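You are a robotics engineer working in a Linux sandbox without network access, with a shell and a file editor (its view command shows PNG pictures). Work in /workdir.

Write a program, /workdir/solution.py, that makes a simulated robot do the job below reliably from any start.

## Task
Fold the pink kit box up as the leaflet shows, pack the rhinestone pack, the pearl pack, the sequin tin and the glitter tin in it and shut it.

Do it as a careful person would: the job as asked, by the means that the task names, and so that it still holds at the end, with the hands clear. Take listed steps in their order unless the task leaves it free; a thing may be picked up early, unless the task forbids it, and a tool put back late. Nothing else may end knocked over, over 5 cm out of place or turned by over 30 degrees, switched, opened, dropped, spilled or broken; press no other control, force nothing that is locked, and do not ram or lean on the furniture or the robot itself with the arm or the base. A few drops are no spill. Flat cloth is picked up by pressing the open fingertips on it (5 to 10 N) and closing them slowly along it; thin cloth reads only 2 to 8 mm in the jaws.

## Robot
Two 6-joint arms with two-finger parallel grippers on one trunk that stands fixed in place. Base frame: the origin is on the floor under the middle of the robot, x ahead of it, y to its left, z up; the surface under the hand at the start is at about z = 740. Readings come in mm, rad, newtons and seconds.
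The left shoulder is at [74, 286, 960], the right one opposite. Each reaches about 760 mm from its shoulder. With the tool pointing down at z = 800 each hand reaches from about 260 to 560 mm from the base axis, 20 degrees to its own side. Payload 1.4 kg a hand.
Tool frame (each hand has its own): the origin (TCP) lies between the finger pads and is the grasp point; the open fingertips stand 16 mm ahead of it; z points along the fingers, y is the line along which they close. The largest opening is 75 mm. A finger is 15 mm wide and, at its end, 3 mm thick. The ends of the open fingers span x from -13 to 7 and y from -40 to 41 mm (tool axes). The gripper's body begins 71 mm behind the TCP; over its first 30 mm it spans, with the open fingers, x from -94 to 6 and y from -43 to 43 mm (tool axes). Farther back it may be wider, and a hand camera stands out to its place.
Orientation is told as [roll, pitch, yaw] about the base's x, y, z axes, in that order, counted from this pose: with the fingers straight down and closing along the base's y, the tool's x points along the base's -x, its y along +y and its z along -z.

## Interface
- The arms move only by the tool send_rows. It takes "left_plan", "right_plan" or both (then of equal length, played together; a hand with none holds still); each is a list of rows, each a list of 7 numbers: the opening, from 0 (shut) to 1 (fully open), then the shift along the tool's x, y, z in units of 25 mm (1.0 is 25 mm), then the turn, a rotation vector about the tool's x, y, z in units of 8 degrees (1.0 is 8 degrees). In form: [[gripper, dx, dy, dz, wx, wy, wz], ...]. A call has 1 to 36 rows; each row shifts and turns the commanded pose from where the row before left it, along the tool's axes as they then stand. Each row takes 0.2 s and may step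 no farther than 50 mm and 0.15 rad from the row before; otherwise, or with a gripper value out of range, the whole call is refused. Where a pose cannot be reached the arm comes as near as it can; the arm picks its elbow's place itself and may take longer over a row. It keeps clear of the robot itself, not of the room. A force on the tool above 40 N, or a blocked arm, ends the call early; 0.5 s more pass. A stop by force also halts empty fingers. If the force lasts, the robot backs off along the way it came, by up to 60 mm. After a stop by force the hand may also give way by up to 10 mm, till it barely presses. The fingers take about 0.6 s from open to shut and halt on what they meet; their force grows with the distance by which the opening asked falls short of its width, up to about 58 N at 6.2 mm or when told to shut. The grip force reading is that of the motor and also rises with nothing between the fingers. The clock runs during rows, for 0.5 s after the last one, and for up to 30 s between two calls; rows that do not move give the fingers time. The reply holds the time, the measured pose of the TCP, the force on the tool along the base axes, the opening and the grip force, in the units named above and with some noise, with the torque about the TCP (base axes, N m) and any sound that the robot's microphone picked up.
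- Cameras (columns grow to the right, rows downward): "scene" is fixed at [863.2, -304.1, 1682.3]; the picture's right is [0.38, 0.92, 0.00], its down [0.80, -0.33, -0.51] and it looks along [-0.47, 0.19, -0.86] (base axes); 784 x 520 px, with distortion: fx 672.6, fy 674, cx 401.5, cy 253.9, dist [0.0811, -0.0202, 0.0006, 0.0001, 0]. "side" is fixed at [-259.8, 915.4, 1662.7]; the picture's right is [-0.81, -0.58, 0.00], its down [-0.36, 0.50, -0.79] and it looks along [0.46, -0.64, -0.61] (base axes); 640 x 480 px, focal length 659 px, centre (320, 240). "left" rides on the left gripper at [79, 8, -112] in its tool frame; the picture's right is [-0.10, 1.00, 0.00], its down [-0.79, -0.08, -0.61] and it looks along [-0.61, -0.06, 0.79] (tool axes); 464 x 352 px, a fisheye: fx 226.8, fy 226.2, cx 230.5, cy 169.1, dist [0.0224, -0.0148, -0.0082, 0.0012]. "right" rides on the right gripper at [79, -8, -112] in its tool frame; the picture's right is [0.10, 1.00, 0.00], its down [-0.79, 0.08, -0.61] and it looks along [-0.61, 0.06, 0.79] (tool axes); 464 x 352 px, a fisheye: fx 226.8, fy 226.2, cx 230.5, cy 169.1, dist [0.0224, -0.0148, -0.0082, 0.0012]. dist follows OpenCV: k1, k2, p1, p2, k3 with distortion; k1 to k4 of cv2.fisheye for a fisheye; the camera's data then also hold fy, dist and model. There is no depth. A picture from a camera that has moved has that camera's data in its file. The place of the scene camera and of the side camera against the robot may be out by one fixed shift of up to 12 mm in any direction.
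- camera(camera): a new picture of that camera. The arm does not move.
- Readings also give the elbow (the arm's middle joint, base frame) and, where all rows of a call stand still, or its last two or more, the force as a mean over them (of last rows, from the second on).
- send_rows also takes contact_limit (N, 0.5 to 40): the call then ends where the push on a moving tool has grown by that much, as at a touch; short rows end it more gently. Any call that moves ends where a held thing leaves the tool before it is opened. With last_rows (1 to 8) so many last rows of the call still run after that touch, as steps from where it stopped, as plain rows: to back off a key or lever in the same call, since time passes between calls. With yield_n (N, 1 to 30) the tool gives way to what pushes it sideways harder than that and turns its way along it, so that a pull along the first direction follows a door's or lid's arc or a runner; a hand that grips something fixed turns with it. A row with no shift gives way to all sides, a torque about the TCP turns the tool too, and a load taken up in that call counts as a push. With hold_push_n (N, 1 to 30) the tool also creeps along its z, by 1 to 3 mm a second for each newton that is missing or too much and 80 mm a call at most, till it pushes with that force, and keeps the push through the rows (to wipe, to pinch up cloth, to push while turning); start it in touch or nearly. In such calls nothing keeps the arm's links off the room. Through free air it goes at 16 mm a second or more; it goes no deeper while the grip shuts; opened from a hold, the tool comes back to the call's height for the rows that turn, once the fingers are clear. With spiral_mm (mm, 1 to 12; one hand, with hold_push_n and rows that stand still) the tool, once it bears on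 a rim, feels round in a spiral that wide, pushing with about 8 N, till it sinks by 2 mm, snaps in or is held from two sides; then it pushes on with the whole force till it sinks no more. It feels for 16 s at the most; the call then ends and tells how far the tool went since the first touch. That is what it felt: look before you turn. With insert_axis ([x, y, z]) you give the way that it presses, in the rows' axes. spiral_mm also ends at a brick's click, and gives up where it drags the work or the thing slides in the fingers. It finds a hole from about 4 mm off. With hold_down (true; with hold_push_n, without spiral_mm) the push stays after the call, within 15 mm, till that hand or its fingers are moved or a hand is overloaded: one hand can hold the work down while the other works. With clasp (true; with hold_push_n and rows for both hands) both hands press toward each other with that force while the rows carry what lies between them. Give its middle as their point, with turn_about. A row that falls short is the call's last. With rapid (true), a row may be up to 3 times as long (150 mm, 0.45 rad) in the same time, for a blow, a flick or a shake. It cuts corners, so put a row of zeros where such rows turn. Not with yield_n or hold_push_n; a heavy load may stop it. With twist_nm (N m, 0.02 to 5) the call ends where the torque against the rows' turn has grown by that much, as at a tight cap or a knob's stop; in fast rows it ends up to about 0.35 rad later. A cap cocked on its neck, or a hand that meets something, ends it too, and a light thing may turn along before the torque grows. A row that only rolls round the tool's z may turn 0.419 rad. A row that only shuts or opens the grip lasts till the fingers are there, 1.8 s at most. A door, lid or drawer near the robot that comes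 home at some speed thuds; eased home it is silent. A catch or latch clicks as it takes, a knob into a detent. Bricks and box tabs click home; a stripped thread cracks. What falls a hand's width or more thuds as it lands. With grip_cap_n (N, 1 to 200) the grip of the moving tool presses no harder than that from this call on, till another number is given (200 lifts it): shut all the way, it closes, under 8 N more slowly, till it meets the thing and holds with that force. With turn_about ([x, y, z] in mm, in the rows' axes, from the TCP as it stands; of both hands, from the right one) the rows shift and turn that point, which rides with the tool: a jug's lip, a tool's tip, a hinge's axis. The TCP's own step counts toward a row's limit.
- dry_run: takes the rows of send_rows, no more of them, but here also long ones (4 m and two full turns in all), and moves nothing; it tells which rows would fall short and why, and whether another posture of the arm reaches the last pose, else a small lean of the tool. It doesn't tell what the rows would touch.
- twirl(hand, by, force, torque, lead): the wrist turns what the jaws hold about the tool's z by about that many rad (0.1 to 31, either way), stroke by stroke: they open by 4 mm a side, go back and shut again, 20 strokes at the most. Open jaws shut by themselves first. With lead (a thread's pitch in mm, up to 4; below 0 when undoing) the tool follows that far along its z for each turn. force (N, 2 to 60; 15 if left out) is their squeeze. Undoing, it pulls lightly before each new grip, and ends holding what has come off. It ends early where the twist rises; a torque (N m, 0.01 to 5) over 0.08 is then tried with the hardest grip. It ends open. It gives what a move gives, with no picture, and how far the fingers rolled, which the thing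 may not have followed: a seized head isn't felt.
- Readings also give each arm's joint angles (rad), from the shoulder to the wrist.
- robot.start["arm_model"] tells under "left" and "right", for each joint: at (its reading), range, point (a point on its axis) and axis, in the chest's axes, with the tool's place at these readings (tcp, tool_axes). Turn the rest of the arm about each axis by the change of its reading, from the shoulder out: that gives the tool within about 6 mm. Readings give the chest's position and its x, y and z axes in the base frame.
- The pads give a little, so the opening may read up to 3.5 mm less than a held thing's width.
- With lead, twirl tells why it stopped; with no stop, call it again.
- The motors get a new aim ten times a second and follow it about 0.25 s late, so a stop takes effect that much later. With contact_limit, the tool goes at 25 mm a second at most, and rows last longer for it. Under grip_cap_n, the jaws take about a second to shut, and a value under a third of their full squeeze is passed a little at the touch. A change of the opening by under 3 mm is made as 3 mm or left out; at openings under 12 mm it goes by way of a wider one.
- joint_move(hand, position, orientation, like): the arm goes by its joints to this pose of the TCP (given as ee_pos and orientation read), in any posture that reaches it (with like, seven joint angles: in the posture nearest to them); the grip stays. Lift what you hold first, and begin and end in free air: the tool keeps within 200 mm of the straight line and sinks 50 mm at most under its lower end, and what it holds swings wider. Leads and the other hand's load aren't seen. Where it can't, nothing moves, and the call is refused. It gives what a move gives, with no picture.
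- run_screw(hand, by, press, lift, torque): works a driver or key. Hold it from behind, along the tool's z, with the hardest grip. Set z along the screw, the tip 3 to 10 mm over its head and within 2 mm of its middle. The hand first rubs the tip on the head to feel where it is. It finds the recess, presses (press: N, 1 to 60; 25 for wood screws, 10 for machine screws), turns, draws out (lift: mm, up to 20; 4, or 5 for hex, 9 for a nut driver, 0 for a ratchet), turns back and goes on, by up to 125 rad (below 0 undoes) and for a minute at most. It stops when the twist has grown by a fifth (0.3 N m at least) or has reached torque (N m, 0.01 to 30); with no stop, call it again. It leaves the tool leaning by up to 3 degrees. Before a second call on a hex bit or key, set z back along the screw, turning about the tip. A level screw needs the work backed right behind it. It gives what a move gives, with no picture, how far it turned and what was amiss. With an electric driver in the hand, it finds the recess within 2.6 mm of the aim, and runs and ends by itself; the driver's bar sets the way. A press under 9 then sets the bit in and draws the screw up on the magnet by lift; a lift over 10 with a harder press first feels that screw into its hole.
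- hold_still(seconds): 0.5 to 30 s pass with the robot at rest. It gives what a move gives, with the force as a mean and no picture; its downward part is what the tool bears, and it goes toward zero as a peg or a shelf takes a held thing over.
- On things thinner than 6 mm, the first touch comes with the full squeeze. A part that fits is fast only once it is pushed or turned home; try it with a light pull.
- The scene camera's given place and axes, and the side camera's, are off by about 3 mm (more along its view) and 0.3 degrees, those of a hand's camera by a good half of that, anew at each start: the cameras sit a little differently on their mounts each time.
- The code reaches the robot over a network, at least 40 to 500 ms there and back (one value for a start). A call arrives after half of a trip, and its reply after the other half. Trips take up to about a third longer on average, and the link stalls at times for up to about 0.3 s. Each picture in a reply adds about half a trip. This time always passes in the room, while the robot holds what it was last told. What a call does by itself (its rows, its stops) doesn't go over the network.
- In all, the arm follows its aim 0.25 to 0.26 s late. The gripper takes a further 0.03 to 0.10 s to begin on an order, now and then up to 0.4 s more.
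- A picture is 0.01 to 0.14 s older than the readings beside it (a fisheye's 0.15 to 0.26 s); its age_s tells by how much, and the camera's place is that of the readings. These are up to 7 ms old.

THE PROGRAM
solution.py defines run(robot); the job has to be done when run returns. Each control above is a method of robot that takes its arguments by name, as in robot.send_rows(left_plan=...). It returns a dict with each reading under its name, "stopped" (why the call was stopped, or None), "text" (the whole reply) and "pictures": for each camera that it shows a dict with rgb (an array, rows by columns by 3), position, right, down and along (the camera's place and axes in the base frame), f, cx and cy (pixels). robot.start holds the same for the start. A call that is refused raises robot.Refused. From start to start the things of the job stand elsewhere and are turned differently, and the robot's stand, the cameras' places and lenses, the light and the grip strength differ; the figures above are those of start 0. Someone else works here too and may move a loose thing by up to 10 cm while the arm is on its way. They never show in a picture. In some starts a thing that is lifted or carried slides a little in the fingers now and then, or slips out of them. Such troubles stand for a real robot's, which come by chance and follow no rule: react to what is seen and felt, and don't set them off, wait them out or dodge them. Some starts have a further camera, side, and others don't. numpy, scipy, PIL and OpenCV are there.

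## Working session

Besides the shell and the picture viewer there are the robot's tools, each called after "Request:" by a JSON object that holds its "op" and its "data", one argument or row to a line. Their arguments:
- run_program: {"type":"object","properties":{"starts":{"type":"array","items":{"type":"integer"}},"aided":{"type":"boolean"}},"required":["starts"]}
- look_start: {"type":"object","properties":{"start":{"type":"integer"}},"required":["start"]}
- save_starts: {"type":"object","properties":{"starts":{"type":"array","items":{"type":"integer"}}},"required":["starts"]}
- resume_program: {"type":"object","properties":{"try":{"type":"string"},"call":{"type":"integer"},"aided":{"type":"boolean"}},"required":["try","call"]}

Start 0 reads:
clock: 0.0
left_ee_pos: [271.9, 39.2, 963.4]
left_orientation: [-0.002, -0.014, -0.005]
left_force: [0.8, -0.3, -0.8]
left_torque: [0.03, -0.02, -0.01]
left_width: 75.1
left_grasp_force: 0.0
left_joint angles: [0.799, 0.351, 0.0, 1.475, 1.306, 1.58, 0.794]
left_elbow: [137.0, 220.9, 1208.0]
right_ee_pos: [293.5, -263.9, 962.5]
right_orientation: [0.016, -0.01, 0.004]
right_force: [-0.1, -0.5, 0.6]
right_torque: [0.0, -0.04, 0.02]
right_width: 75.1
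right_grasp_force: 0.0
right_joint angles: [0.122, 0.021, 0.0, 1.873, 1.236, 1.557, 0.119]
right_elbow: [85.1, -297.2, 1224.0]
chest position: [0.0, 0.3, 960.1]
chest axes: [[1.0, 0.0, 0.0], [0.0, 1.0, 0.0], [0.0, 0.0, 1.0]]
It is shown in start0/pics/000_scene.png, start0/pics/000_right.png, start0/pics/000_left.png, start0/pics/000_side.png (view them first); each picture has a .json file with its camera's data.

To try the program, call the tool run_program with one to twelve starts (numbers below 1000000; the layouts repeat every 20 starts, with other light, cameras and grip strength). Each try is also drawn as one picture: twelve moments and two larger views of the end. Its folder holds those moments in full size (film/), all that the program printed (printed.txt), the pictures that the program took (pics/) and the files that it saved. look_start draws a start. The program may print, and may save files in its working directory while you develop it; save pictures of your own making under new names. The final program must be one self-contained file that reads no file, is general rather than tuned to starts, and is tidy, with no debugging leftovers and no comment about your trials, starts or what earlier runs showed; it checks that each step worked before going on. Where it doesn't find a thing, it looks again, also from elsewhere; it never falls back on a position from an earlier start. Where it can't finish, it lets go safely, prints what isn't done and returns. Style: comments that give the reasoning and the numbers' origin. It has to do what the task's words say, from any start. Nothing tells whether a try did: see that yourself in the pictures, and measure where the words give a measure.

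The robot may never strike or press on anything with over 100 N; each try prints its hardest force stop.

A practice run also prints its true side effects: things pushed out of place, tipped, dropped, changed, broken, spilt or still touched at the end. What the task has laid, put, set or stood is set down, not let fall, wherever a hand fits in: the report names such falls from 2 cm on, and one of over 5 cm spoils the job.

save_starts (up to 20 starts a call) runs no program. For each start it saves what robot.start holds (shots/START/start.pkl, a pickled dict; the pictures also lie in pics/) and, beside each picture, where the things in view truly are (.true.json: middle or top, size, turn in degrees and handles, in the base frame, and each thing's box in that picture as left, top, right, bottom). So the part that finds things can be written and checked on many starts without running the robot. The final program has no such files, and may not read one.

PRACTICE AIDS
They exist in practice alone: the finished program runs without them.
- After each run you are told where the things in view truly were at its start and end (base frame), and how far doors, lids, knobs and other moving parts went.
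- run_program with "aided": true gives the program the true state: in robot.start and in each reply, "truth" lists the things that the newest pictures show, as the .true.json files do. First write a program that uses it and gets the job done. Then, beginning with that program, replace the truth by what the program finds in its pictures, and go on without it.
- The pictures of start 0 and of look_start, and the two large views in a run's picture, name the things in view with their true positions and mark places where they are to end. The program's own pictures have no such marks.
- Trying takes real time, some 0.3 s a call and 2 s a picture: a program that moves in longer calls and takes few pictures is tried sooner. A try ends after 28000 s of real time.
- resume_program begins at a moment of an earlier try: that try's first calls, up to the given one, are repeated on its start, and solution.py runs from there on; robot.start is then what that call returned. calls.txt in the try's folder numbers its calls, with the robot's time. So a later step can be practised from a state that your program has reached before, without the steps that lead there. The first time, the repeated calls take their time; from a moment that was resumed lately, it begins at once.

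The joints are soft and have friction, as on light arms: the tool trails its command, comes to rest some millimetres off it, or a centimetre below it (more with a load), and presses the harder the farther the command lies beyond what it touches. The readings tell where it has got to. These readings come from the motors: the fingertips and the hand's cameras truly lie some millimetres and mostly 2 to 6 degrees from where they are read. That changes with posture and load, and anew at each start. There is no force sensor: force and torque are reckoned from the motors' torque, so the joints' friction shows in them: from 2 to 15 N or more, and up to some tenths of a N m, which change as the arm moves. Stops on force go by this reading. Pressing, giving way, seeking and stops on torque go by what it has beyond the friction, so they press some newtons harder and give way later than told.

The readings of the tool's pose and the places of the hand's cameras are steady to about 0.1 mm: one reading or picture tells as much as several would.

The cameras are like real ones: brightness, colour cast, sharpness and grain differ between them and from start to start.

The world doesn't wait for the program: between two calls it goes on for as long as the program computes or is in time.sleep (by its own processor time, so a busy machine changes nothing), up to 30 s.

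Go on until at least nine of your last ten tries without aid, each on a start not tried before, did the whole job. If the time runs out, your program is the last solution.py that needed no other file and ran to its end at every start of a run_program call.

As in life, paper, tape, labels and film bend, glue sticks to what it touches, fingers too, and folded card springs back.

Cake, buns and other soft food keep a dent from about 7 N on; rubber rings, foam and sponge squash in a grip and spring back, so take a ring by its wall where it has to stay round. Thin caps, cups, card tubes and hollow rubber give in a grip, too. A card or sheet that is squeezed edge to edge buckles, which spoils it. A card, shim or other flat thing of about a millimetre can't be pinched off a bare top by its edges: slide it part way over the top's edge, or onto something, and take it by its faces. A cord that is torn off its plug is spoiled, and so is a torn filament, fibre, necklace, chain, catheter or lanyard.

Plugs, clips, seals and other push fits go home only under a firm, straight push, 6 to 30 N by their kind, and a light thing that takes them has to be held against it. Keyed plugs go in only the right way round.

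```bash
cd /workdir; ls -laR . | head -50; cat start0/pics/*.json; nproc; free -g
```

```text
.:
total 16
drwxr-xr-x  4 agent agent 4096 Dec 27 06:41 .
drwxr-xr-x 22 root  root  4096 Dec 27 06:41 ..
drwxr-xr-x  2 agent agent 4096 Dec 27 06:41 pics
drwxr-xr-x  3 agent agent 4096 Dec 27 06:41 start0

./pics:
total 8
drwxr-xr-x 2 agent agent 4096 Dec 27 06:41 .
drwxr-xr-x 4 agent agent 4096 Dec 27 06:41 ..

./start0:
total 12
drwxr-xr-x 3 agent agent 4096 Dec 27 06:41 .
drwxr-xr-x 4 agent agent 4096 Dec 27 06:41 ..
drwxr-xr-x 2 agent agent 4096 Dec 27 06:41 pics

./start0/pics:
total 1576
drwxr-xr-x 2 agent agent   4096 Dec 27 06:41 .
drwxr-xr-x 3 agent agent   4096 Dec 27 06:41 ..
-rw-r--r-- 1 agent agent    273 Jan  1  1970 000_left.json
-rw-r--r-- 1 agent agent 221911 Jan  1  1970 000_left.png
-rw-r--r-- 1 agent agent    273 Jan  1  1970 000_right.json
-rw-r--r-- 1 agent agent 266217 Jan  1  1970 000_right.png
-rw-r--r-- 1 agent agent    274 Jan  1  1970 000_scene.json
-rw-r--r-- 1 agent agent 655320 Jan  1  1970 000_scene.png
-rw-r--r-- 1 agent agent    197 Jan  1  1970 000_side.json
-rw-r--r-- 1 agent agent 441671 Jan  1  1970 000_side.png
{"position": [190.6, 47.9, 1075.5], "right": [0.1015, 0.9949, -0.0024], "down": [0.7781, -0.0778, 0.6232], "along": [0.6199, -0.0651, -0.782], "f": 226.8, "cx": 230.5, "cy": 169.1, "fy": 226.2, "dist": [0.0224, -0.0148, -0.0082, 0.0012], "model": "fisheye", "age_s": 0.228}{"position": [213.2, -273.7, 1075.3], "right": [-0.1016, 0.9947, 0.0121], "down": [0.7798, 0.072, 0.6218], "along": [0.6176, 0.0726, -0.7831], "f": 226.8, "cx": 230.5, "cy": 169.1, "fy": 226.2, "dist": [0.0224, -0.0148, -0.0082, 0.0012], "model": "fisheye", "age_s": 0.229}{"position": [863.2, -304.1, 1682.3], "right": [0.3803, 0.9249, 0.0], "down": [0.7962, -0.3274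, -0.5088], "along": [-0.4705, 0.1935, -0.8609], "f": 672.6, "cx": 401.5, "cy": 253.9, "fy": 674.0, "dist": [0.0811, -0.0202, 0.0006, 0.0001, 0], "model": "radial", "age_s": 0.119}{"position": [-259.8, 915.4, 1662.7], "right": [-0.8112, -0.5848, 0.0], "down": [-0.3578, 0.4963, -0.791], "along": [0.4626, -0.6416, -0.6118], "f": 659.4, "cx": 320.0, "cy": 240.0, "age_s": 0.128}2
               total        used        free      shared  buff/cache   available
Mem:               3           0           3           0           0           3
Swap:              0           0           0
```

View /workdir/start0/pics/000_scene.png

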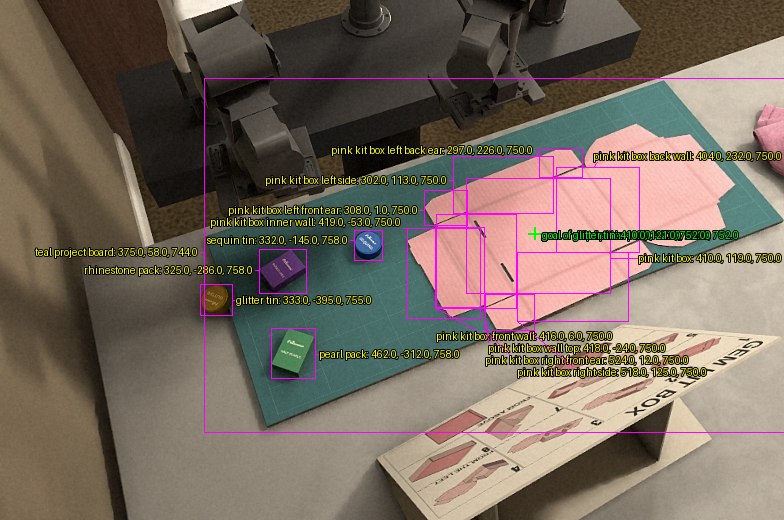

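View /workdir/start0/pics/000_right.png

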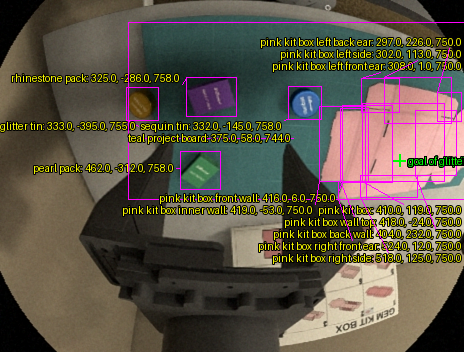

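View /workdir/start0/pics/000_left.png

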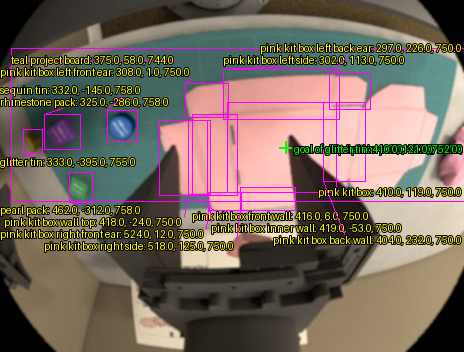

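View /workdir/start0/pics/000_side.png

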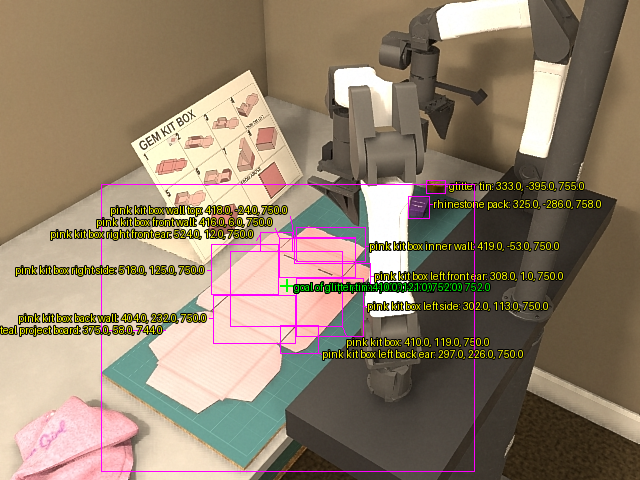

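Request:
{"op": "save_starts", "data": {
  "starts": [0,1,2,3,4,5,6,7,8,9,10,11,12,13,14,15,16,17,18,19]
}}

```text
shots/0: start.pkl, pics/000_scene.true.json, pics/000_right.true.json, pics/000_left.true.json, pics/000_side.true.json
shots/1: start.pkl, pics/000_scene.true.json, pics/000_right.true.json, pics/000_left.true.json, pics/000_side.true.json
shots/2: start.pkl, pics/000_scene.true.json, pics/000_right.true.json, pics/000_left.true.json, pics/000_side.true.json
shots/3: start.pkl, pics/000_scene.true.json, pics/000_right.true.json, pics/000_left.true.json, pics/000_side.true.json
shots/4: start.pkl, pics/000_scene.true.json, pics/000_right.true.json, pics/000_left.true.json, pics/000_side.true.json
shots/5: start.pkl, pics/000_scene.true.json, pics/000_right.true.json, pics/000_left.true.json, pics/000_side.true.json
shots/6: start.pkl, pics/000_scene.true.json, pics/000_right.true.json, pics/000_left.true.json, pics/000_side.true.json
shots/7: start.pkl, pics/000_scene.true.json, pics/000_right.true.json, pics/000_left.true.json, pics/000_side.true.json
shots/8: start.pkl, pics/000_scene.true.json, pics/000_right.true.json, pics/000_left.true.json, pics/000_side.true.json
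shots/9: start.pkl, pics/000_scene.true.json, pics/000_right.true.json, pics/000_left.true.json, pics/000_side.true.json
shots/10: start.pkl, pics/000_scene.true.json, pics/000_right.true.json, pics/000_left.true.json, pics/000_side.true.json
shots/11: start.pkl, pics/000_scene.true.json, pics/000_right.true.json, pics/000_left.true.json, pics/000_side.true.json
shots/12: start.pkl, pics/000_scene.true.json, pics/000_right.true.json, pics/000_left.true.json, pics/000_side.true.json
shots/13: start.pkl, pics/000_scene.true.json, pics/000_right.true.json, pics/000_left.true.json, pics/000_side.true.json
shots/14: start.pkl, pics/000_scene.true.json, pics/000_right.true.json, pics/000_left.true.json, pics/000_side.true.json
shots/15: start.pkl, pics/000_scene.true.json, pics/000_right.true.json, pics/000_left.true.json, pics/000_side.true.json
shots/16: start.pkl, pics/000_scene.true.json, pics/000_right.true.json, pics/000_left.true.json, pics/000_side.true.json
shots/17: start.pkl, pics/000_scene.true.json, pics/000_right.true.json, pics/000_left.true.json, pics/000_side.true.json
shots/18: start.pkl, pics/000_scene.true.json, pics/000_right.true.json, pics/000_left.true.json, pics/000_side.true.json
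shots/19: start.pkl, pics/000_scene.true.json, pics/000_right.true.json, pics/000_left.true.json, pics/000_side.true.json
```

```bash
cd /workdir; ls shots/0/pics; python3 -c "
import json,pickle
d=json.load(open('shots/0/pics/000_scene.true.json'))
for t in (d if isinstance(d,list) else d.items()): print(t)
s=pickle.load(open('shots/0/start.pkl','rb'))
for k,v in s.items():
    if k=='pictures':
        for c,p in v.items(): print(c,{a:(b if a!='rgb' else b.shape) for a,b in p.items()})
    else: print(k,repr(v))
"; python3 -c "import cv2,scipy,numpy,sys;print(cv2.__version__,scipy.__version__,numpy.__version__,sys.version)"; pip list 2>/dev/null
```

```text
000_left.json
000_left.png
000_left.true.json
000_right.json
000_right.png
000_right.true.json
000_scene.json
000_scene.png
000_scene.true.json
000_side.json
000_side.png
000_side.true.json
('time_s', 0.0)
('things', [{'name': 'pink kit box', 'centre': [410.0, 119.0, 750.0], 'size': [163.0, 173.0, 3.0], 'yaw': 3.0, 'tilt': 0, 'foot_top_z': [749.0, 752.0], 'box': [466, 178, 610, 293]}, {'name': 'rhinestone pack', 'centre': [325.0, -286.0, 758.0], 'size': [42.0, 60.0, 18.0], 'yaw': 16.0, 'tilt': 0, 'foot_top_z': [749.0, 767.0], 'box': [259, 249, 306, 293]}, {'name': 'pink kit box inside', 'top': [410.0, 121.0, 752.0], 'size': [136.0, 136.0], 'yaw': 3.0}, {'name': 'pearl pack', 'centre': [462.0, -312.0, 758.0], 'size': [42.0, 60.0, 18.0], 'yaw': 48.0, 'tilt': 0, 'foot_top_z': [749.0, 767.0], 'box': [271, 328, 315, 378]}, {'name': 'sequin tin', 'centre': [332.0, -145.0, 758.0], 'size': [45.0, 45.0, 18.0], 'yaw': 22.0, 'tilt': 0, 'foot_top_z': [749.0, 767.0], 'box': [354, 230, 382, 260]}, {'name': 'glitter tin', 'centre': [333.0, -395.0, 755.0], 'size': [45.0, 45.0, 18.0], 'yaw': -139.0, 'tilt': 16, 'foot_top_z': [737.0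, 772.0], 'box': [200, 284, 232, 315]}, {'name': 'pink kit box left front ear', 'centre': [308.0, 1.0, 750.0], 'handles': [[320.0, -21.0, 750.0]], 'moves': 'turns', 'axis': [-1.0, -0.05, 0.0], 'pivot': [306.0, 30.0, 750.0], 'now': -0.0, 'shut_open': [90.0, 0.0], 'box': [424, 190, 467, 225]}, {'name': 'pink kit box left side', 'centre': [302.0, 113.0, 750.0], 'moves': 'turns', 'axis': [-0.05, 1.0, 0.0], 'pivot': [329.0, 115.0, 750.0], 'now': -0.0, 'shut_open': [90.0, 0.0], 'box': [453, 156, 553, 213]}, {'name': 'teal project board', 'centre': [375.0, 58.0, 744.0], 'size': [880.0, 340.0, 9.0], 'yaw': -89.0, 'tilt': 0, 'foot_top_z': [740.0, 749.0], 'box': [204, 78, 786, 432]}, {'name': 'pink kit box front wall', 'centre': [416.0, 6.0, 750.0], 'moves': 'turns', 'axis': [-1.0, -0.05, 0.0], 'pivot': [415.0, 32.0, 750.0], 'now': -0.0, 'shut_open': [90.0, 0.0], 'box': [436, 214, 516, 308]}, {'name': 'pink kit box wall top', 'centre': [418.0, -24.0, 750.0], 'moves': 'turns', 'axis': [-1.0, -0.05, 0.0], 'pivot': [417.0, -20.0, 750.0], 'now': 0.0, 'shut_open': [90.0, 0.0], 'box': [435, 227, 484, 307]}, {'name': 'pink kit box inner wall', 'centre': [419.0, -53.0, 750.0], 'handles': [[420.0, -71.0, 750.0]], 'moves': 'turns', 'axis': [-1.0, -0.05, 0.0], 'pivot': [418.0, -27.0, 750.0], 'now': 0.0, 'shut_open': [90.0, 0.0], 'box': [407, 228, 480, 318]}, {'name': 'pink kit box left back ear', 'centre': [297.0, 226.0, 750.0], 'handles': [[306.0, 249.0, 750.0]], 'moves': 'turns', 'axis': [1.0, 0.05, 0.0], 'pivot': [297.0, 196.0, 750.0], 'now': 0.0, 'shut_open': [90.0, 0.0], 'box': [539, 149, 582, 177]}, {'name': 'pink kit box back wall', 'centre': [404.0, 232.0, 750.0], 'moves': 'turns', 'axis': [1.0, 0.05, 0.0], 'pivot': [406.0, 205.0, 750.0], 'now': -0.0, 'shut_open': [90.0, 0.0], 'box':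 [556, 167, 639, 252]}, {'name': 'pink kit box right front ear', 'centre': [524.0, 12.0, 750.0], 'handles': [[521.0, -11.0, 750.0]], 'moves': 'turns', 'axis': [-1.0, -0.05, 0.0], 'pivot': [523.0, 41.0, 750.0], 'now': -0.0, 'shut_open': [90.0, 0.0], 'box': [485, 294, 534, 330]}, {'name': 'pink kit box right side', 'centre': [518.0, 125.0, 750.0], 'moves': 'turns', 'axis': [0.05, -1.0, 0.0], 'pivot': [492.0, 123.0, 750.0], 'now': 0.0, 'shut_open': [90.0, 0.0], 'box': [517, 252, 628, 321]}])
stopped None
text 'clock: 0.0\nleft_ee_pos: [271.9, 39.2, 963.4]\nleft_orientation: [-0.002, -0.014, -0.005]\nleft_force: [0.8, -0.3, -0.8]\nleft_torque: [0.03, -0.02, -0.01]\nleft_width: 75.1\nleft_grasp_force: 0.0\nleft_joint angles: [0.799, 0.351, 0.0, 1.475, 1.306, 1.58, 0.794]\nleft_elbow: [137.0, 220.9, 1208.0]\nright_ee_pos: [293.5, -263.9, 962.5]\nright_orientation: [0.016, -0.01, 0.004]\nright_force: [-0.1, -0.5, 0.6]\nright_torque: [0.0, -0.04, 0.02]\nright_width: 75.1\nright_grasp_force: 0.0\nright_joint angles: [0.122, 0.021, 0.0, 1.873, 1.236, 1.557, 0.119]\nright_elbow: [85.1, -297.2, 1224.0]\nchest position: [0.0, 0.3, 960.1]\nchest axes: [[1.0, 0.0, 0.0], [0.0, 1.0, 0.0], [0.0, 0.0, 1.0]]'
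clock 0.0
left_ee_pos [271.9, 39.2, 963.4]
left_orientation [-0.002, -0.014, -0.005]
left_force [0.8, -0.3, -0.8]
left_torque [0.03, -0.02, -0.01]
left_width 75.1
left_grasp_force 0.0
left_joint angles [0.799, 0.351, 0.0, 1.475, 1.306, 1.58, 0.794]
left_elbow [137.0, 220.9, 1208.0]
right_ee_pos [293.5, -263.9, 962.5]
right_orientation [0.016, -0.01, 0.004]
right_force [-0.1, -0.5, 0.6]
right_torque [0.0, -0.04, 0.02]
right_width 75.1
right_grasp_force 0.0
right_joint angles [0.122, 0.021, 0.0, 1.873, 1.236, 1.557, 0.119]
right_elbow [85.1, -297.2, 1224.0]
chest position [0.0, 0.3, 960.1]
chest axes [[1.0, 0.0, 0.0], [0.0, 1.0, 0.0], [0.0, 0.0, 1.0]]
scene {'position': array([ 863.2, -304.1, 1682.3]), 'right': array([0.3803, 0.9249, 0.    ]), 'down': array([ 0.7962, -0.3274, -0.5088]), 'along': array([-0.4705,  0.1935, -0.8609]), 'f': 672.6, 'cx': 401.5, 'cy': 253.9, 'fy': 674.0, 'dist': array([ 0.0811, -0.0202,  0.0006,  0.0001,  0.    ]), 'model': 'radial', 'age_s': 0.119, 'rgb': (520, 784, 3)}
right {'position': array([ 213.2, -273.7, 1075.3]), 'right': array([-0.1016,  0.9947,  0.0121]), 'down': array([0.7798, 0.072 , 0.6218]), 'along': array([ 0.6176,  0.0726, -0.7831]), 'f': 226.8, 'cx': 230.5, 'cy': 169.1, 'fy': 226.2, 'dist': array([ 0.0224, -0.0148, -0.0082,  0.0012]), 'model': 'fisheye', 'age_s': 0.229, 'rgb': (352, 464, 3)}
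left {'position': array([ 190.6,   47.9, 1075.5]), 'right': array([ 0.1015,  0.9949, -0.0024]), 'down': array([ 0.7781, -0.0778,  0.6232]), 'along': array([ 0.6199, -0.0651, -0.782 ]), 'f': 226.8, 'cx': 230.5, 'cy': 169.1, 'fy': 226.2, 'dist': array([ 0.0224, -0.0148, -0.0082,  0.0012]), 'model': 'fisheye', 'age_s': 0.228, 'rgb': (352, 464, 3)}
side {'position': array([-259.8,  915.4, 1662.7]), 'right': array([-0.8112, -0.5848,  0.    ]), 'down': array([-0.3578,  0.4963, -0.791 ]), 'along': array([ 0.4626, -0.6416, -0.6118]), 'f': 659.4, 'cx': 320.0, 'cy': 240.0, 'age_s': 0.128, 'rgb': (480, 640, 3)}
arm_model {'left': {'at': [0.79919, 0.35064, 0.0, 1.47463, 1.30551, 1.57952, 0.79465], 'range': [[-2.58309, 3.01942], [-1.53589, 2.05949], [0.0, 0.0], [0.03491, 3.05433], [-1.53589, 1.53589], [0.03491, 3.10669], [-2.05949, 2.05949]], 'point': [[60.0, 300.0, -40.9], [73.9, 285.6, 0.0], [73.9, 285.6, 0.0], [137.2, 220.6, 247.9], [313.0, 39.8, 244.3], [341.1, 11.0, 170.8], [314.1, 39.2, 135.0]], 'axis': [[0.0, 0.0, -1.0], [0.7168, 0.6973, 0.0], [0.0, 0.0, 0.0], [0.7168, 0.6973, 0.0], [0.7168, 0.6973, 0.0], [0.6972, -0.7168, 0.0109], [-0.0138, 0.0017, 0.9999]], 'slides': [False, False, False, False, False, False, False], 'tcp': [271.9, 39.2, 3.5], 'tool_axes': [[-0.9999, 0.0046, -0.0138], [0.0046, 1.0, -0.0017], [0.0138, -0.0017, -0.9999]]}, 'right': {'at': [0.1213, 0.02025, 0.0, 1.87291, 1.23552, 1.55718, 0.11816], 'range': [[-2.58309, 3.01942], [-1.53589, 2.05949], [0.0, 0.0], [0.03491, 3.05433], [-1.53589, 1.53589], [0.03491, 3.10669], [-2.05949, 2.05949]], 'point': [[60.0, -300.0, -40.9], [79.8, -297.6, 0.0], [79.8, -297.6, 0.0], [85.2, -296.9, 263.9], [334.7, -266.5, 243.2], [374.9, -261.6, 169.7], [336.0, -265.9, 133.9]], 'axis': [[0.0, 0.0, 1.0], [-0.121, 0.9926, 0.0], [0.0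, 0.0, 0.0], [-0.121, 0.9926, 0.0], [-0.121, 0.9926, 0.0], [-0.9926, -0.121, -0.0128], [0.011, 0.0151, -0.9998]], 'slides': [False, False, False, False, False, False, False], 'tcp': [293.5, -264.0, 2.5], 'tool_axes': [[-0.9999, -0.0032, -0.0111], [-0.0033, 0.9999, 0.015], [0.011, 0.0151, -0.9998]]}}
4.12.0 1.16.1 2.3.5 3.13.15 (main, Aug  5 2026, 12:25:43) [GCC 15.3.0]
```

```bash
cd /workdir; mkdir -p v; python3 -c "
import cv2,numpy as np
ims=[cv2.resize(cv2.imread(f'shots/{i}/pics/000_scene.png'),(490,325),interpolation=cv2.INTER_AREA) for i in range(20)]
for i,m in enumerate(ims): cv2.putText(m,str(i),(5,25),0,0.8,(0,255,255),2)
cv2.imwrite('v/all_scene.png',np.vstack([np.hstack(ims[r*4:r*4+4]) for r in range(5)]))
"
```

```text
(no output)
```

View /workdir/v/all_scene.png

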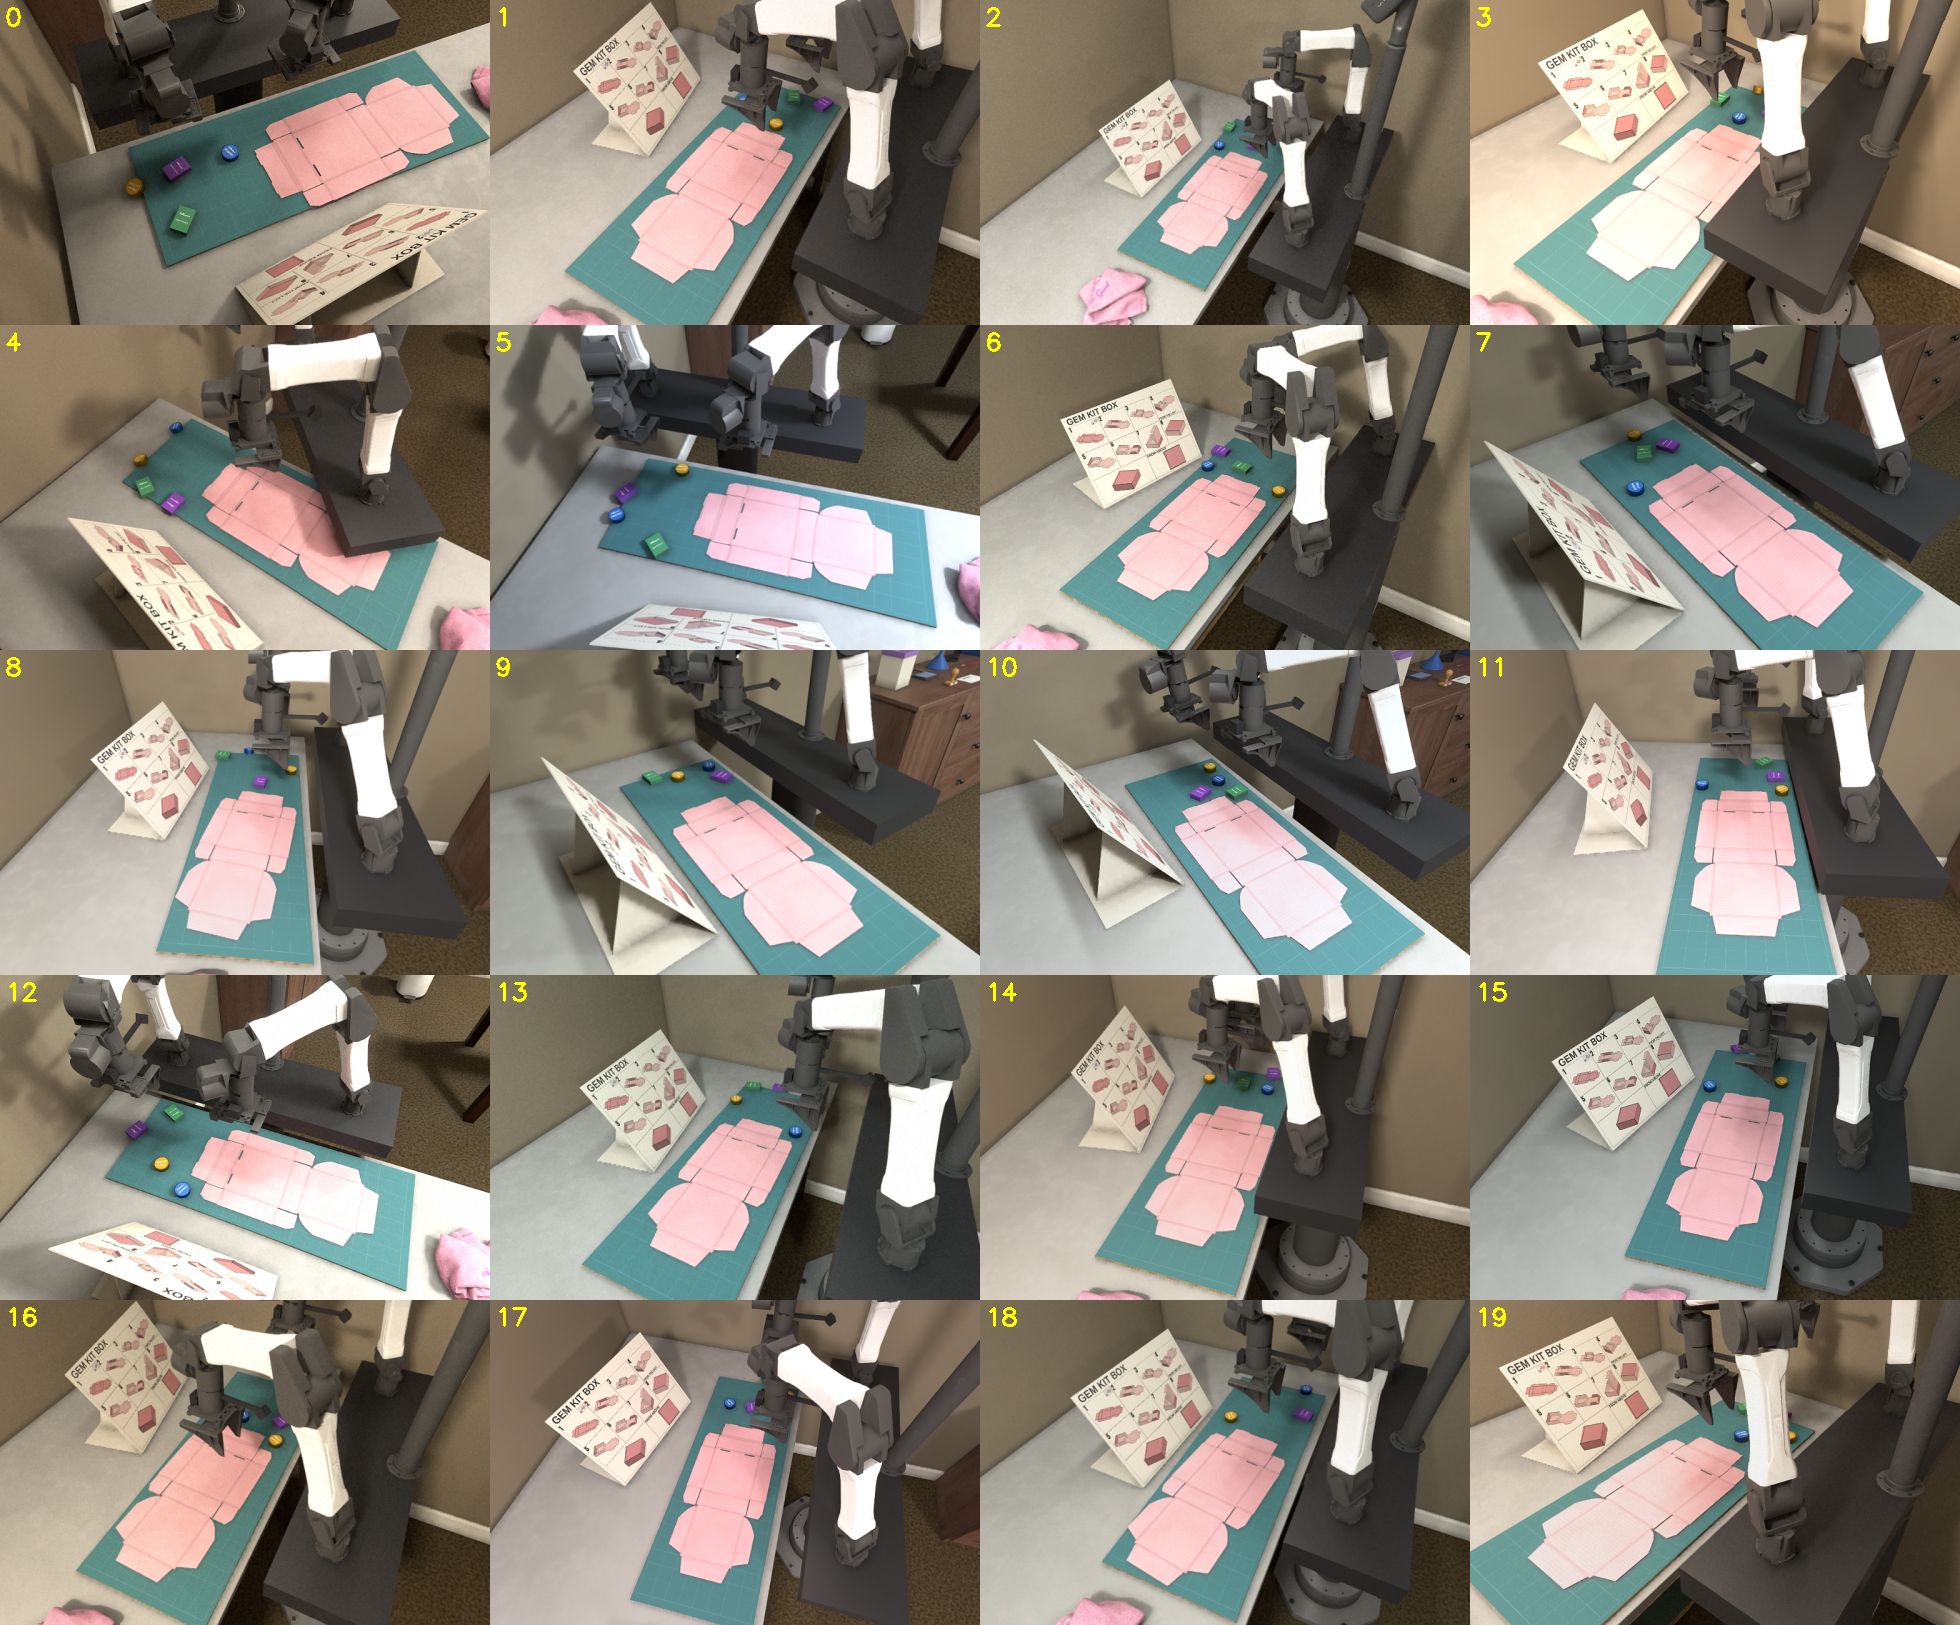

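```bash
cd /workdir; cat > tr.py <<'E'
import json,glob,pickle
def truth(i):
    T={}
    for f in sorted(glob.glob(f'shots/{i}/pics/*.true.json')):
        for t in json.load(open(f))['things']: T.setdefault(t['name'],t)
    return T
def start(i): return pickle.load(open(f'shots/{i}/start.pkl','rb'))
E
python3 -c "
from tr import *
names=set()
for i in range(20):
    T=truth(i); names|=set(T); s=start(i)
    b=T['pink kit box'];bd=T['teal project board']
    print(i,b['centre'],b['yaw'],b['size'],'|',bd['centre'],bd['yaw'],'|',[(tuple(int(x) for x in T[n]['centre']),int(T[n]['yaw']),T[n]['tilt']) if n in T else None for n in ['rhinestone pack','pearl pack','sequin tin','glitter tin']],len(s['pictures']),s['chest position'][2])
print(names)
T=truth(1)
for n,t in T.items():
    t.pop('box',0);print(t)
"
```

```text
0 [410.0, 119.0, 750.0] 3.0 [163.0, 173.0, 3.0] | [375.0, 58.0, 744.0] -89.0 | [((325, -286, 758), 16, 0), ((462, -312, 758), 48, 0), ((332, -145, 758), 22, 0), ((333, -395, 755), -139, 16)] 4 960.1
1 [434.0, 218.0, 750.0] -1.0 [163.0, 173.0, 3.0] | [434.0, 220.0, 744.0] -91.0 | [((310, -183, 758), 163, 0), ((413, -173, 758), 26, 0), ((552, -68, 758), 44, 0), ((405, -14, 758), -172, 0)] 4 960.1
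2 [435.0, 95.0, 750.0] 1.0 [163.0, 173.0, 3.0] | [435.0, 97.0, 744.0] -89.0 | [((433, -180, 758), 103, 0), ((596, -248, 758), 6, 0), ((570, -108, 758), 125, 0), ((520, -332, 758), 0, 0)] 4 959.9
3 [329.0, 206.0, 750.0] 1.0 [163.0, 173.0, 3.0] | [329.0, 208.0, 744.0] -89.0 | [((293, -128, 758), 169, 0), ((479, -104, 758), -178, 0), ((368, -44, 758), -78, 0), ((402, -238, 756), 10, 20)] 4 960.0
4 [312.0, 225.0, 750.0] 45.0 [163.0, 173.0, 3.0] | [311.0, 226.0, 744.0] -45.0 | [((590, 157, 758), -46, 0), ((670, 80, 758), -162, 0), ((559, -159, 756), 76, 20), ((682, -35, 756), -134, 20)] 4 959.9
5 [430.0, 196.0, 750.0] 0.0 [163.0, 173.0, 3.0] | [430.0, 198.0, 744.0] -90.0 | [((417, -246, 757), -126, 15), ((565, -83, 758), 139, 0), ((501, -235, 758), 134, 0), ((291, -110, 758), 102, 0)] 4 960.2
6 [440.0, 167.0, 750.0] 0.0 [163.0, 173.0, 3.0] | [440.0, 168.0, 744.0] -90.0 | [((596, -144, 758), 93, 0), ((475, -93, 758), -92, 0), ((582, -37, 758), -108, 0), ((300, -36, 758), -17, 0)] 4 959.9
7 [339.0, 39.0, 750.0] 0.0 [163.0, 173.0, 3.0] | [339.0, 41.0, 744.0] -90.0 | [((278, -278, 758), -155, 0), ((355, -290, 758), 149, 0), ((456, -175, 758), 76, 0), ((327, -390, 758), -168, 0)] 4 960.2
8 [379.0, 113.0, 750.0] -8.0 [163.0, 173.0, 3.0] | [380.0, 61.0, 744.0] -89.0 | [((365, -150, 758), -9, 0), ((541, -336, 758), -99, 0), ((435, -390, 755), 114, 16), ((250, -241, 758), -27, 0)] 4 959.9
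9 [380.0, 204.0, 750.0] 0.0 [163.0, 173.0, 3.0] | [380.0, 205.0, 744.0] -90.0 | [((255, -89, 758), 27, 0), ((447, -211, 758), -174, 0), ((256, -172, 758), 64, 0), ((374, -170, 758), 103, 0)] 4 959.9
10 [385.0, 65.0, 750.0] -1.0 [163.0, 173.0, 3.0] | [385.0, 67.0, 744.0] -91.0 | [((365, -179, 758), 112, 0), ((265, -118, 758), -83, 0), ((279, -210, 758), -78, 0), ((260, -299, 758), 15, 0)] 4 960.0
11 [324.0, 164.0, 750.0] 0.0 [163.0, 173.0, 3.0] | [324.0, 165.0, 744.0] -90.0 | [((209, -123, 758), 90, 0), ((244, -227, 758), 128, 0), ((465, -60, 758), 7, 0), ((196, -34, 758), -149, 0)] 4 959.8
12 [326.0, 94.0, 750.0] 0.0 [163.0, 173.0, 3.0] | [326.0, 96.0, 744.0] -90.0 | [((318, -343, 758), -109, 0), ((212, -263, 758), -25, 0), ((458, -101, 758), 158, 0), ((403, -201, 758), -61, 0)] 4 960.1
13 [482.0, 85.0, 750.0] -1.0 [163.0, 173.0, 3.0] | [482.0, 87.0, 744.0] -91.0 | [((495, -371, 754), 96, 13), ((601, -332, 758), -74, 0), ((356, -104, 758), -71, 0), ((622, -206, 758), 113, 0)] 4 959.9
14 [322.0, 184.0, 750.0] 0.0 [163.0, 173.0, 3.0] | [322.0, 186.0, 744.0] -90.0 | [((266, -251, 758), 14, 0), ((352, -157, 758), -177, 0), ((262, -146, 758), 162, 0), ((480, -151, 758), -158, 0)] 4 959.9
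15 [384.0, 194.0, 750.0] 0.0 [163.0, 173.0, 3.0] | [384.0, 195.0, 744.0] -90.0 | [((464, -261, 755), -58, 11), ((342, -219, 758), 148, 0), ((516, -17, 758), -41, 0), ((284, -95, 758), 142, 0)] 4 960.0
16 [446.0, 139.0, 750.0] -3.0 [163.0, 173.0, 3.0] | [425.0, 100.0, 744.0] -90.0 | [((332, -138, 758), 150, 0), ((547, -125, 758), -88, 0), ((463, -104, 758), 135, 0), ((320, -41, 758), 156, 0)] 4 960.1
17 [430.0, 88.0, 750.0] 0.0 [163.0, 173.0, 3.0] | [430.0, 90.0, 744.0] -90.0 | [((417, -209, 758), -67, 0), ((392, -367, 755), -145, 10), ((514, -203, 758), -36, 0), ((295, -295, 758), 129, 0)] 4 960.0
18 [393.0, 225.0, 750.0] -7.0 [163.0, 173.0, 3.0] | [381.0, 145.0, 744.0] -89.0 | [((261, -136, 758), 84, 0), ((508, -223, 758), -52, 0), ((293, -289, 758), -67, 0), ((487, -20, 758), -47, 0)] 4 959.9
19 [422.0, 193.0, 750.0] 0.0 [163.0, 173.0, 3.0] | [422.0, 194.0, 744.0] -90.0 | [((378, -250, 757), -17, 14), ((481, -218, 758), 142, 0), ((400, -75, 758), 63, 0), ((290, -150, 758), -160, 0)] 4 959.9
{'pink kit box wall top', 'pink kit box right back ear', 'pink kit box lid', 'pink kit box', 'pink kit box inside', 'glitter tin', 'sequin tin', 'pink kit box front wall', 'pink kit box left side', 'pink kit box back wall', 'teal project board', 'pink kit box right front ear', 'pearl pack', 'pink kit box left lid wing', 'pink kit box left front ear', 'pink kit box right side', 'pink kit box inner wall', 'pink kit box left back ear', 'rhinestone pack'}
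{'name': 'pink kit box', 'centre': [434.0, 218.0, 750.0], 'size': [163.0, 173.0, 3.0], 'yaw': -1.0, 'tilt': 0, 'foot_top_z': [749.0, 752.0]}
{'name': 'rhinestone pack', 'centre': [310.0, -183.0, 758.0], 'size': [42.0, 60.0, 18.0], 'yaw': 163.0, 'tilt': 0, 'foot_top_z': [749.0, 767.0]}
{'name': 'pink kit box inside', 'top': [434.0, 220.0, 752.0], 'size': [136.0, 136.0], 'yaw': -1.0}
{'name': 'pearl pack', 'centre': [413.0, -173.0, 758.0], 'size': [42.0, 60.0, 18.0], 'yaw': 26.0, 'tilt': 0, 'foot_top_z': [749.0, 767.0]}
{'name': 'sequin tin', 'centre': [552.0, -68.0, 758.0], 'size': [45.0, 45.0, 18.0], 'yaw': 44.0, 'tilt': 0, 'foot_top_z': [749.0, 767.0]}
{'name': 'glitter tin', 'centre': [405.0, -14.0, 758.0], 'size': [45.0, 45.0, 18.0], 'yaw': -172.0, 'tilt': 0, 'foot_top_z': [749.0, 767.0]}
{'name': 'pink kit box left side', 'centre': [326.0, 220.0, 750.0], 'moves': 'turns', 'axis': [0.02, 1.0, 0.0], 'pivot': [353.0, 220.0, 750.0], 'now': -0.0, 'shut_open': [90.0, 0.0]}
{'name': 'pink kit box left front ear', 'centre': [324.0, 108.0, 750.0], 'handles': [[334.0, 85.0, 750.0]], 'moves': 'turns', 'axis': [-1.0, 0.02, 0.0], 'pivot': [324.0, 137.0, 750.0], 'now': -0.0, 'shut_open': [90.0, 0.0]}
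{'name': 'teal project board', 'centre': [434.0, 220.0, 744.0], 'size': [880.0, 340.0, 9.0], 'yaw': -91.0, 'tilt': 0, 'foot_top_z': [740.0, 749.0]}
{'name': 'pink kit box front wall', 'centre': [432.0, 105.0, 750.0], 'moves': 'turns', 'axis': [-1.0, 0.02, 0.0], 'pivot': [433.0, 132.0, 750.0], 'now': -0.0, 'shut_open': [90.0, 0.0]}
{'name': 'pink kit box wall top', 'centre': [432.0, 75.0, 750.0], 'moves': 'turns', 'axis': [-1.0, 0.02, 0.0], 'pivot': [432.0, 79.0, 750.0], 'now': -0.0, 'shut_open': [90.0, 0.0]}
{'name': 'pink kit box left back ear', 'centre': [328.0, 333.0, 750.0], 'handles': [[339.0, 355.0, 750.0]], 'moves': 'turns', 'axis': [1.0, -0.02, 0.0], 'pivot': [327.0, 303.0, 750.0], 'now': 0.0, 'shut_open': [90.0, 0.0]}
{'name': 'pink kit box inner wall', 'centre': [431.0, 46.0, 750.0], 'handles': [[431.0, 27.0, 750.0]], 'moves': 'turns', 'axis': [-1.0, 0.02, 0.0], 'pivot': [432.0, 72.0, 750.0], 'now': -0.0, 'shut_open': [90.0, 0.0]}
{'name': 'pink kit box back wall', 'centre': [436.0, 331.0, 750.0], 'moves': 'turns', 'axis': [1.0, -0.02, 0.0], 'pivot': [436.0, 305.0, 750.0], 'now': -0.0, 'shut_open': [90.0, 0.0]}
{'name': 'pink kit box right side', 'centre': [542.0, 216.0, 750.0], 'moves': 'turns', 'axis': [-0.02, -1.0, 0.0], 'pivot': [516.0, 217.0, 750.0], 'now': -0.0, 'shut_open': [90.0, 0.0]}
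{'name': 'pink kit box right front ear', 'centre': [540.0, 104.0, 750.0], 'handles': [[535.0, 81.0, 750.0]], 'moves': 'turns', 'axis': [-1.0, 0.02, 0.0], 'pivot': [541.0, 133.0, 750.0], 'now': -0.0, 'shut_open': [90.0, 0.0]}
```

```bash
cd /workdir; python3 -c "
import cv2,numpy as np
a=cv2.imread('shots/19/pics/000_scene.png')[15:290,30:320]
cv2.imwrite('v/a.png',cv2.resize(a,None,fx=4,fy=4,interpolation=cv2.INTER_CUBIC))
"; python3 -c "
from tr import *
for i in range(20):
    T=truth(i)
    for n in ['pink kit box lid','pink kit box left lid wing','pink kit box right back ear']:
        if n in T: t=T[n];t.pop('box');print(i,T['pink kit box']['centre'],T['pink kit box']['yaw'],t)
" | head -12; python3 -c "
from tr import *
for i in range(20):
    s=start(i); print(i,s['left_ee_pos'],s['right_ee_pos'],s['left_orientation'],list(s['pictures']), s['pictures']['scene']['position'],s['pictures']['scene']['rgb'].shape, s['pictures']['left']['f'])
"
```

```text
4 [312.0, 225.0, 750.0] 45.0 {'name': 'pink kit box right back ear', 'centre': [309.0, 381.0, 750.0], 'handles': [[290.0, 394.0, 750.0]], 'moves': 'turns', 'axis': [0.71, 0.71, 0.0], 'pivot': [330.0, 361.0, 750.0], 'now': 0.0, 'shut_open': [90.0, 0.0]}
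13 [482.0, 85.0, 750.0] -1.0 {'name': 'pink kit box lid', 'centre': [487.0, 306.0, 750.0], 'moves': 'turns', 'axis': [1.0, -0.02, 0.0], 'pivot': [485.0, 224.0, 750.0], 'now': 0.0, 'shut_open': [90.0, 0.0]}
13 [482.0, 85.0, 750.0] -1.0 {'name': 'pink kit box left lid wing', 'centre': [389.0, 312.0, 750.0], 'handles': [[373.0, 324.0, 750.0]], 'moves': 'turns', 'axis': [0.02, 1.0, 0.0], 'pivot': [410.0, 308.0, 750.0], 'now': 0.0, 'shut_open': [90.0, 0.0]}
14 [322.0, 184.0, 750.0] 0.0 {'name': 'pink kit box right back ear', 'centre': [430.0, 296.0, 750.0], 'handles': [[426.0, 319.0, 750.0]], 'moves': 'turns', 'axis': [1.0, 0.0, 0.0], 'pivot': [431.0, 267.0, 750.0], 'now': 0.0, 'shut_open': [90.0, 0.0]}
16 [446.0, 139.0, 750.0] -3.0 {'name': 'pink kit box lid', 'centre': [457.0, 360.0, 750.0], 'moves': 'turns', 'axis': [1.0, -0.05, 0.0], 'pivot': [453.0, 278.0, 750.0], 'now': 0.0, 'shut_open': [90.0, 0.0]}
16 [446.0, 139.0, 750.0] -3.0 {'name': 'pink kit box left lid wing', 'centre': [359.0, 368.0, 750.0], 'handles': [[344.0, 381.0, 750.0]], 'moves': 'turns', 'axis': [0.05, 1.0, 0.0], 'pivot': [380.0, 364.0, 750.0], 'now': 0.0, 'shut_open': [90.0, 0.0]}
16 [446.0, 139.0, 750.0] -3.0 {'name': 'pink kit box right back ear', 'centre': [559.0, 246.0, 750.0], 'handles': [[556.0, 269.0, 750.0]], 'moves': 'turns', 'axis': [1.0, -0.05, 0.0], 'pivot': [558.0, 217.0, 750.0], 'now': 0.0, 'shut_open': [90.0, 0.0]}
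0 [271.9, 39.2, 963.4] [293.5, -263.9, 962.5] [-0.002, -0.014, -0.005] ['scene', 'right', 'left', 'side'] [ 863.2 -304.1 1682.3] (520, 784, 3) 226.8
1 [347.0, 189.6, 961.8] [318.7, -104.3, 962.7] [0.0, -0.003, -0.002] ['scene', 'right', 'left', 'side'] [  81.1  797.8 1510. ] (520, 784, 3) 226.8
2 [272.7, 38.3, 962.3] [275.2, -189.4, 1018.1] [-0.004, -0.019, -0.005] ['scene', 'right', 'left', 'side'] [-169.  1192.9 1919. ] (520, 784, 3) 226.8
3 [312.3, 126.0, 961.9] [302.3, -139.8, 1000.6] [0.007, -0.016, 0.001] ['scene', 'right', 'left', 'side'] [ -99.7  763.  1402.5] (520, 784, 3) 226.8
4 [318.6, 236.5, 1013.2] [290.0, -418.2, 959.1] [-0.005, -0.023, -0.009] ['scene', 'right', 'left', 'side'] [ 475.7  761.2 1638.4] (520, 784, 3) 226.8
5 [311.0, 121.9, 962.6] [353.0, -174.7, 962.2] [-0.015, -0.007, -0.002] ['scene', 'right', 'left', 'side'] [ 944.2  261.4 1612.1] (520, 784, 3) 226.8
6 [256.4, 95.9, 1022.7] [314.3, -110.0, 962.8] [-0.007, -0.009, -0.002] ['scene', 'right', 'left', 'side'] [-165.7 1011.1 1641. ] (520, 784, 3) 226.8
7 [274.8, -5.0, 984.7] [338.4, -294.4, 962.0] [-0.002, -0.015, -0.007] ['scene', 'right', 'left', 'side'] [ 784.2  537.  1451.5] (520, 784, 3) 226.8
8 [276.0, 8.1, 963.9] [289.1, -268.4, 998.5] [-0.005, -0.021, -0.005] ['scene', 'right', 'left', 'side'] [ 295.9  816.9 1415. ] (520, 784, 3) 226.8
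9 [267.3, 53.8, 962.7] [280.5, -181.2, 1015.1] [-0.019, -0.002, -0.005] ['scene', 'right', 'left', 'side'] [ 766.2  788.7 1357.3] (520, 784, 3) 226.8
10 [274.8, 16.2, 963.2] [310.3, -244.2, 961.7] [-0.004, -0.017, -0.005] ['scene', 'right', 'left', 'side'] [ 792.8  648.2 1401.4] (520, 784, 3) 226.8
11 [318.9, 98.6, 962.8] [298.4, -147.7, 1007.7] [-0.021, -0.009, -0.002] ['scene', 'right', 'left', 'side'] [ 363.3  936.5 1384.3] (520, 784, 3) 226.8
12 [272.9, 38.4, 962.2] [318.0, -233.3, 1028.9] [-0.004, -0.018, -0.003] ['scene', 'right', 'left', 'side'] [ 764.1  230.2 1631.6] (520, 784, 3) 226.8
13 [268.3, 64.6, 962.3] [325.4, -223.2, 1011.2] [-0.009, -0.015, -0.002] ['scene', 'right', 'left', 'side'] [ 183.3  714.1 1399.5] (520, 784, 3) 226.8
14 [320.6, 91.1, 963.2] [309.7, -123.7, 962.2] [-0.017, -0.005, -0.005] ['scene', 'right', 'left', 'side'] [  14.  1098.9 1620.2] (520, 784, 3) 226.8
15 [305.5, 121.1, 961.9] [304.0, -136.1, 961.9] [0.004, 0.026, -0.007] ['scene', 'right', 'left', 'side'] [ 197.2 1104.5 1689.7] (520, 784, 3) 226.8
16 [352.8, 187.8, 963.6] [296.5, -151.1, 1017.8] [0.004, -0.026, 0.0] ['scene', 'right', 'left', 'side'] [  55.8  722.7 1577.5] (520, 784, 3) 226.8
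17 [273.9, 28.2, 983.8] [314.6, -239.0, 1008.1] [-0.003, -0.017, -0.005] ['scene', 'right', 'left', 'side'] [ 272.5  536.9 1642.1] (520, 784, 3) 226.8
18 [300.2, 144.7, 995.2] [245.8, -109.3, 1018.8] [-0.014, -0.002, 0.0] ['scene', 'right', 'left', 'side'] [ 104.7  818.9 1477.6] (520, 784, 3) 226.8
19 [313.1, 120.7, 962.5] [322.2, -228.7, 1018.3] [-0.014, -0.012, -0.002] ['scene', 'right', 'left', 'side'] [-162.5  722.4 1386.9] (520, 784, 3) 226.8
```

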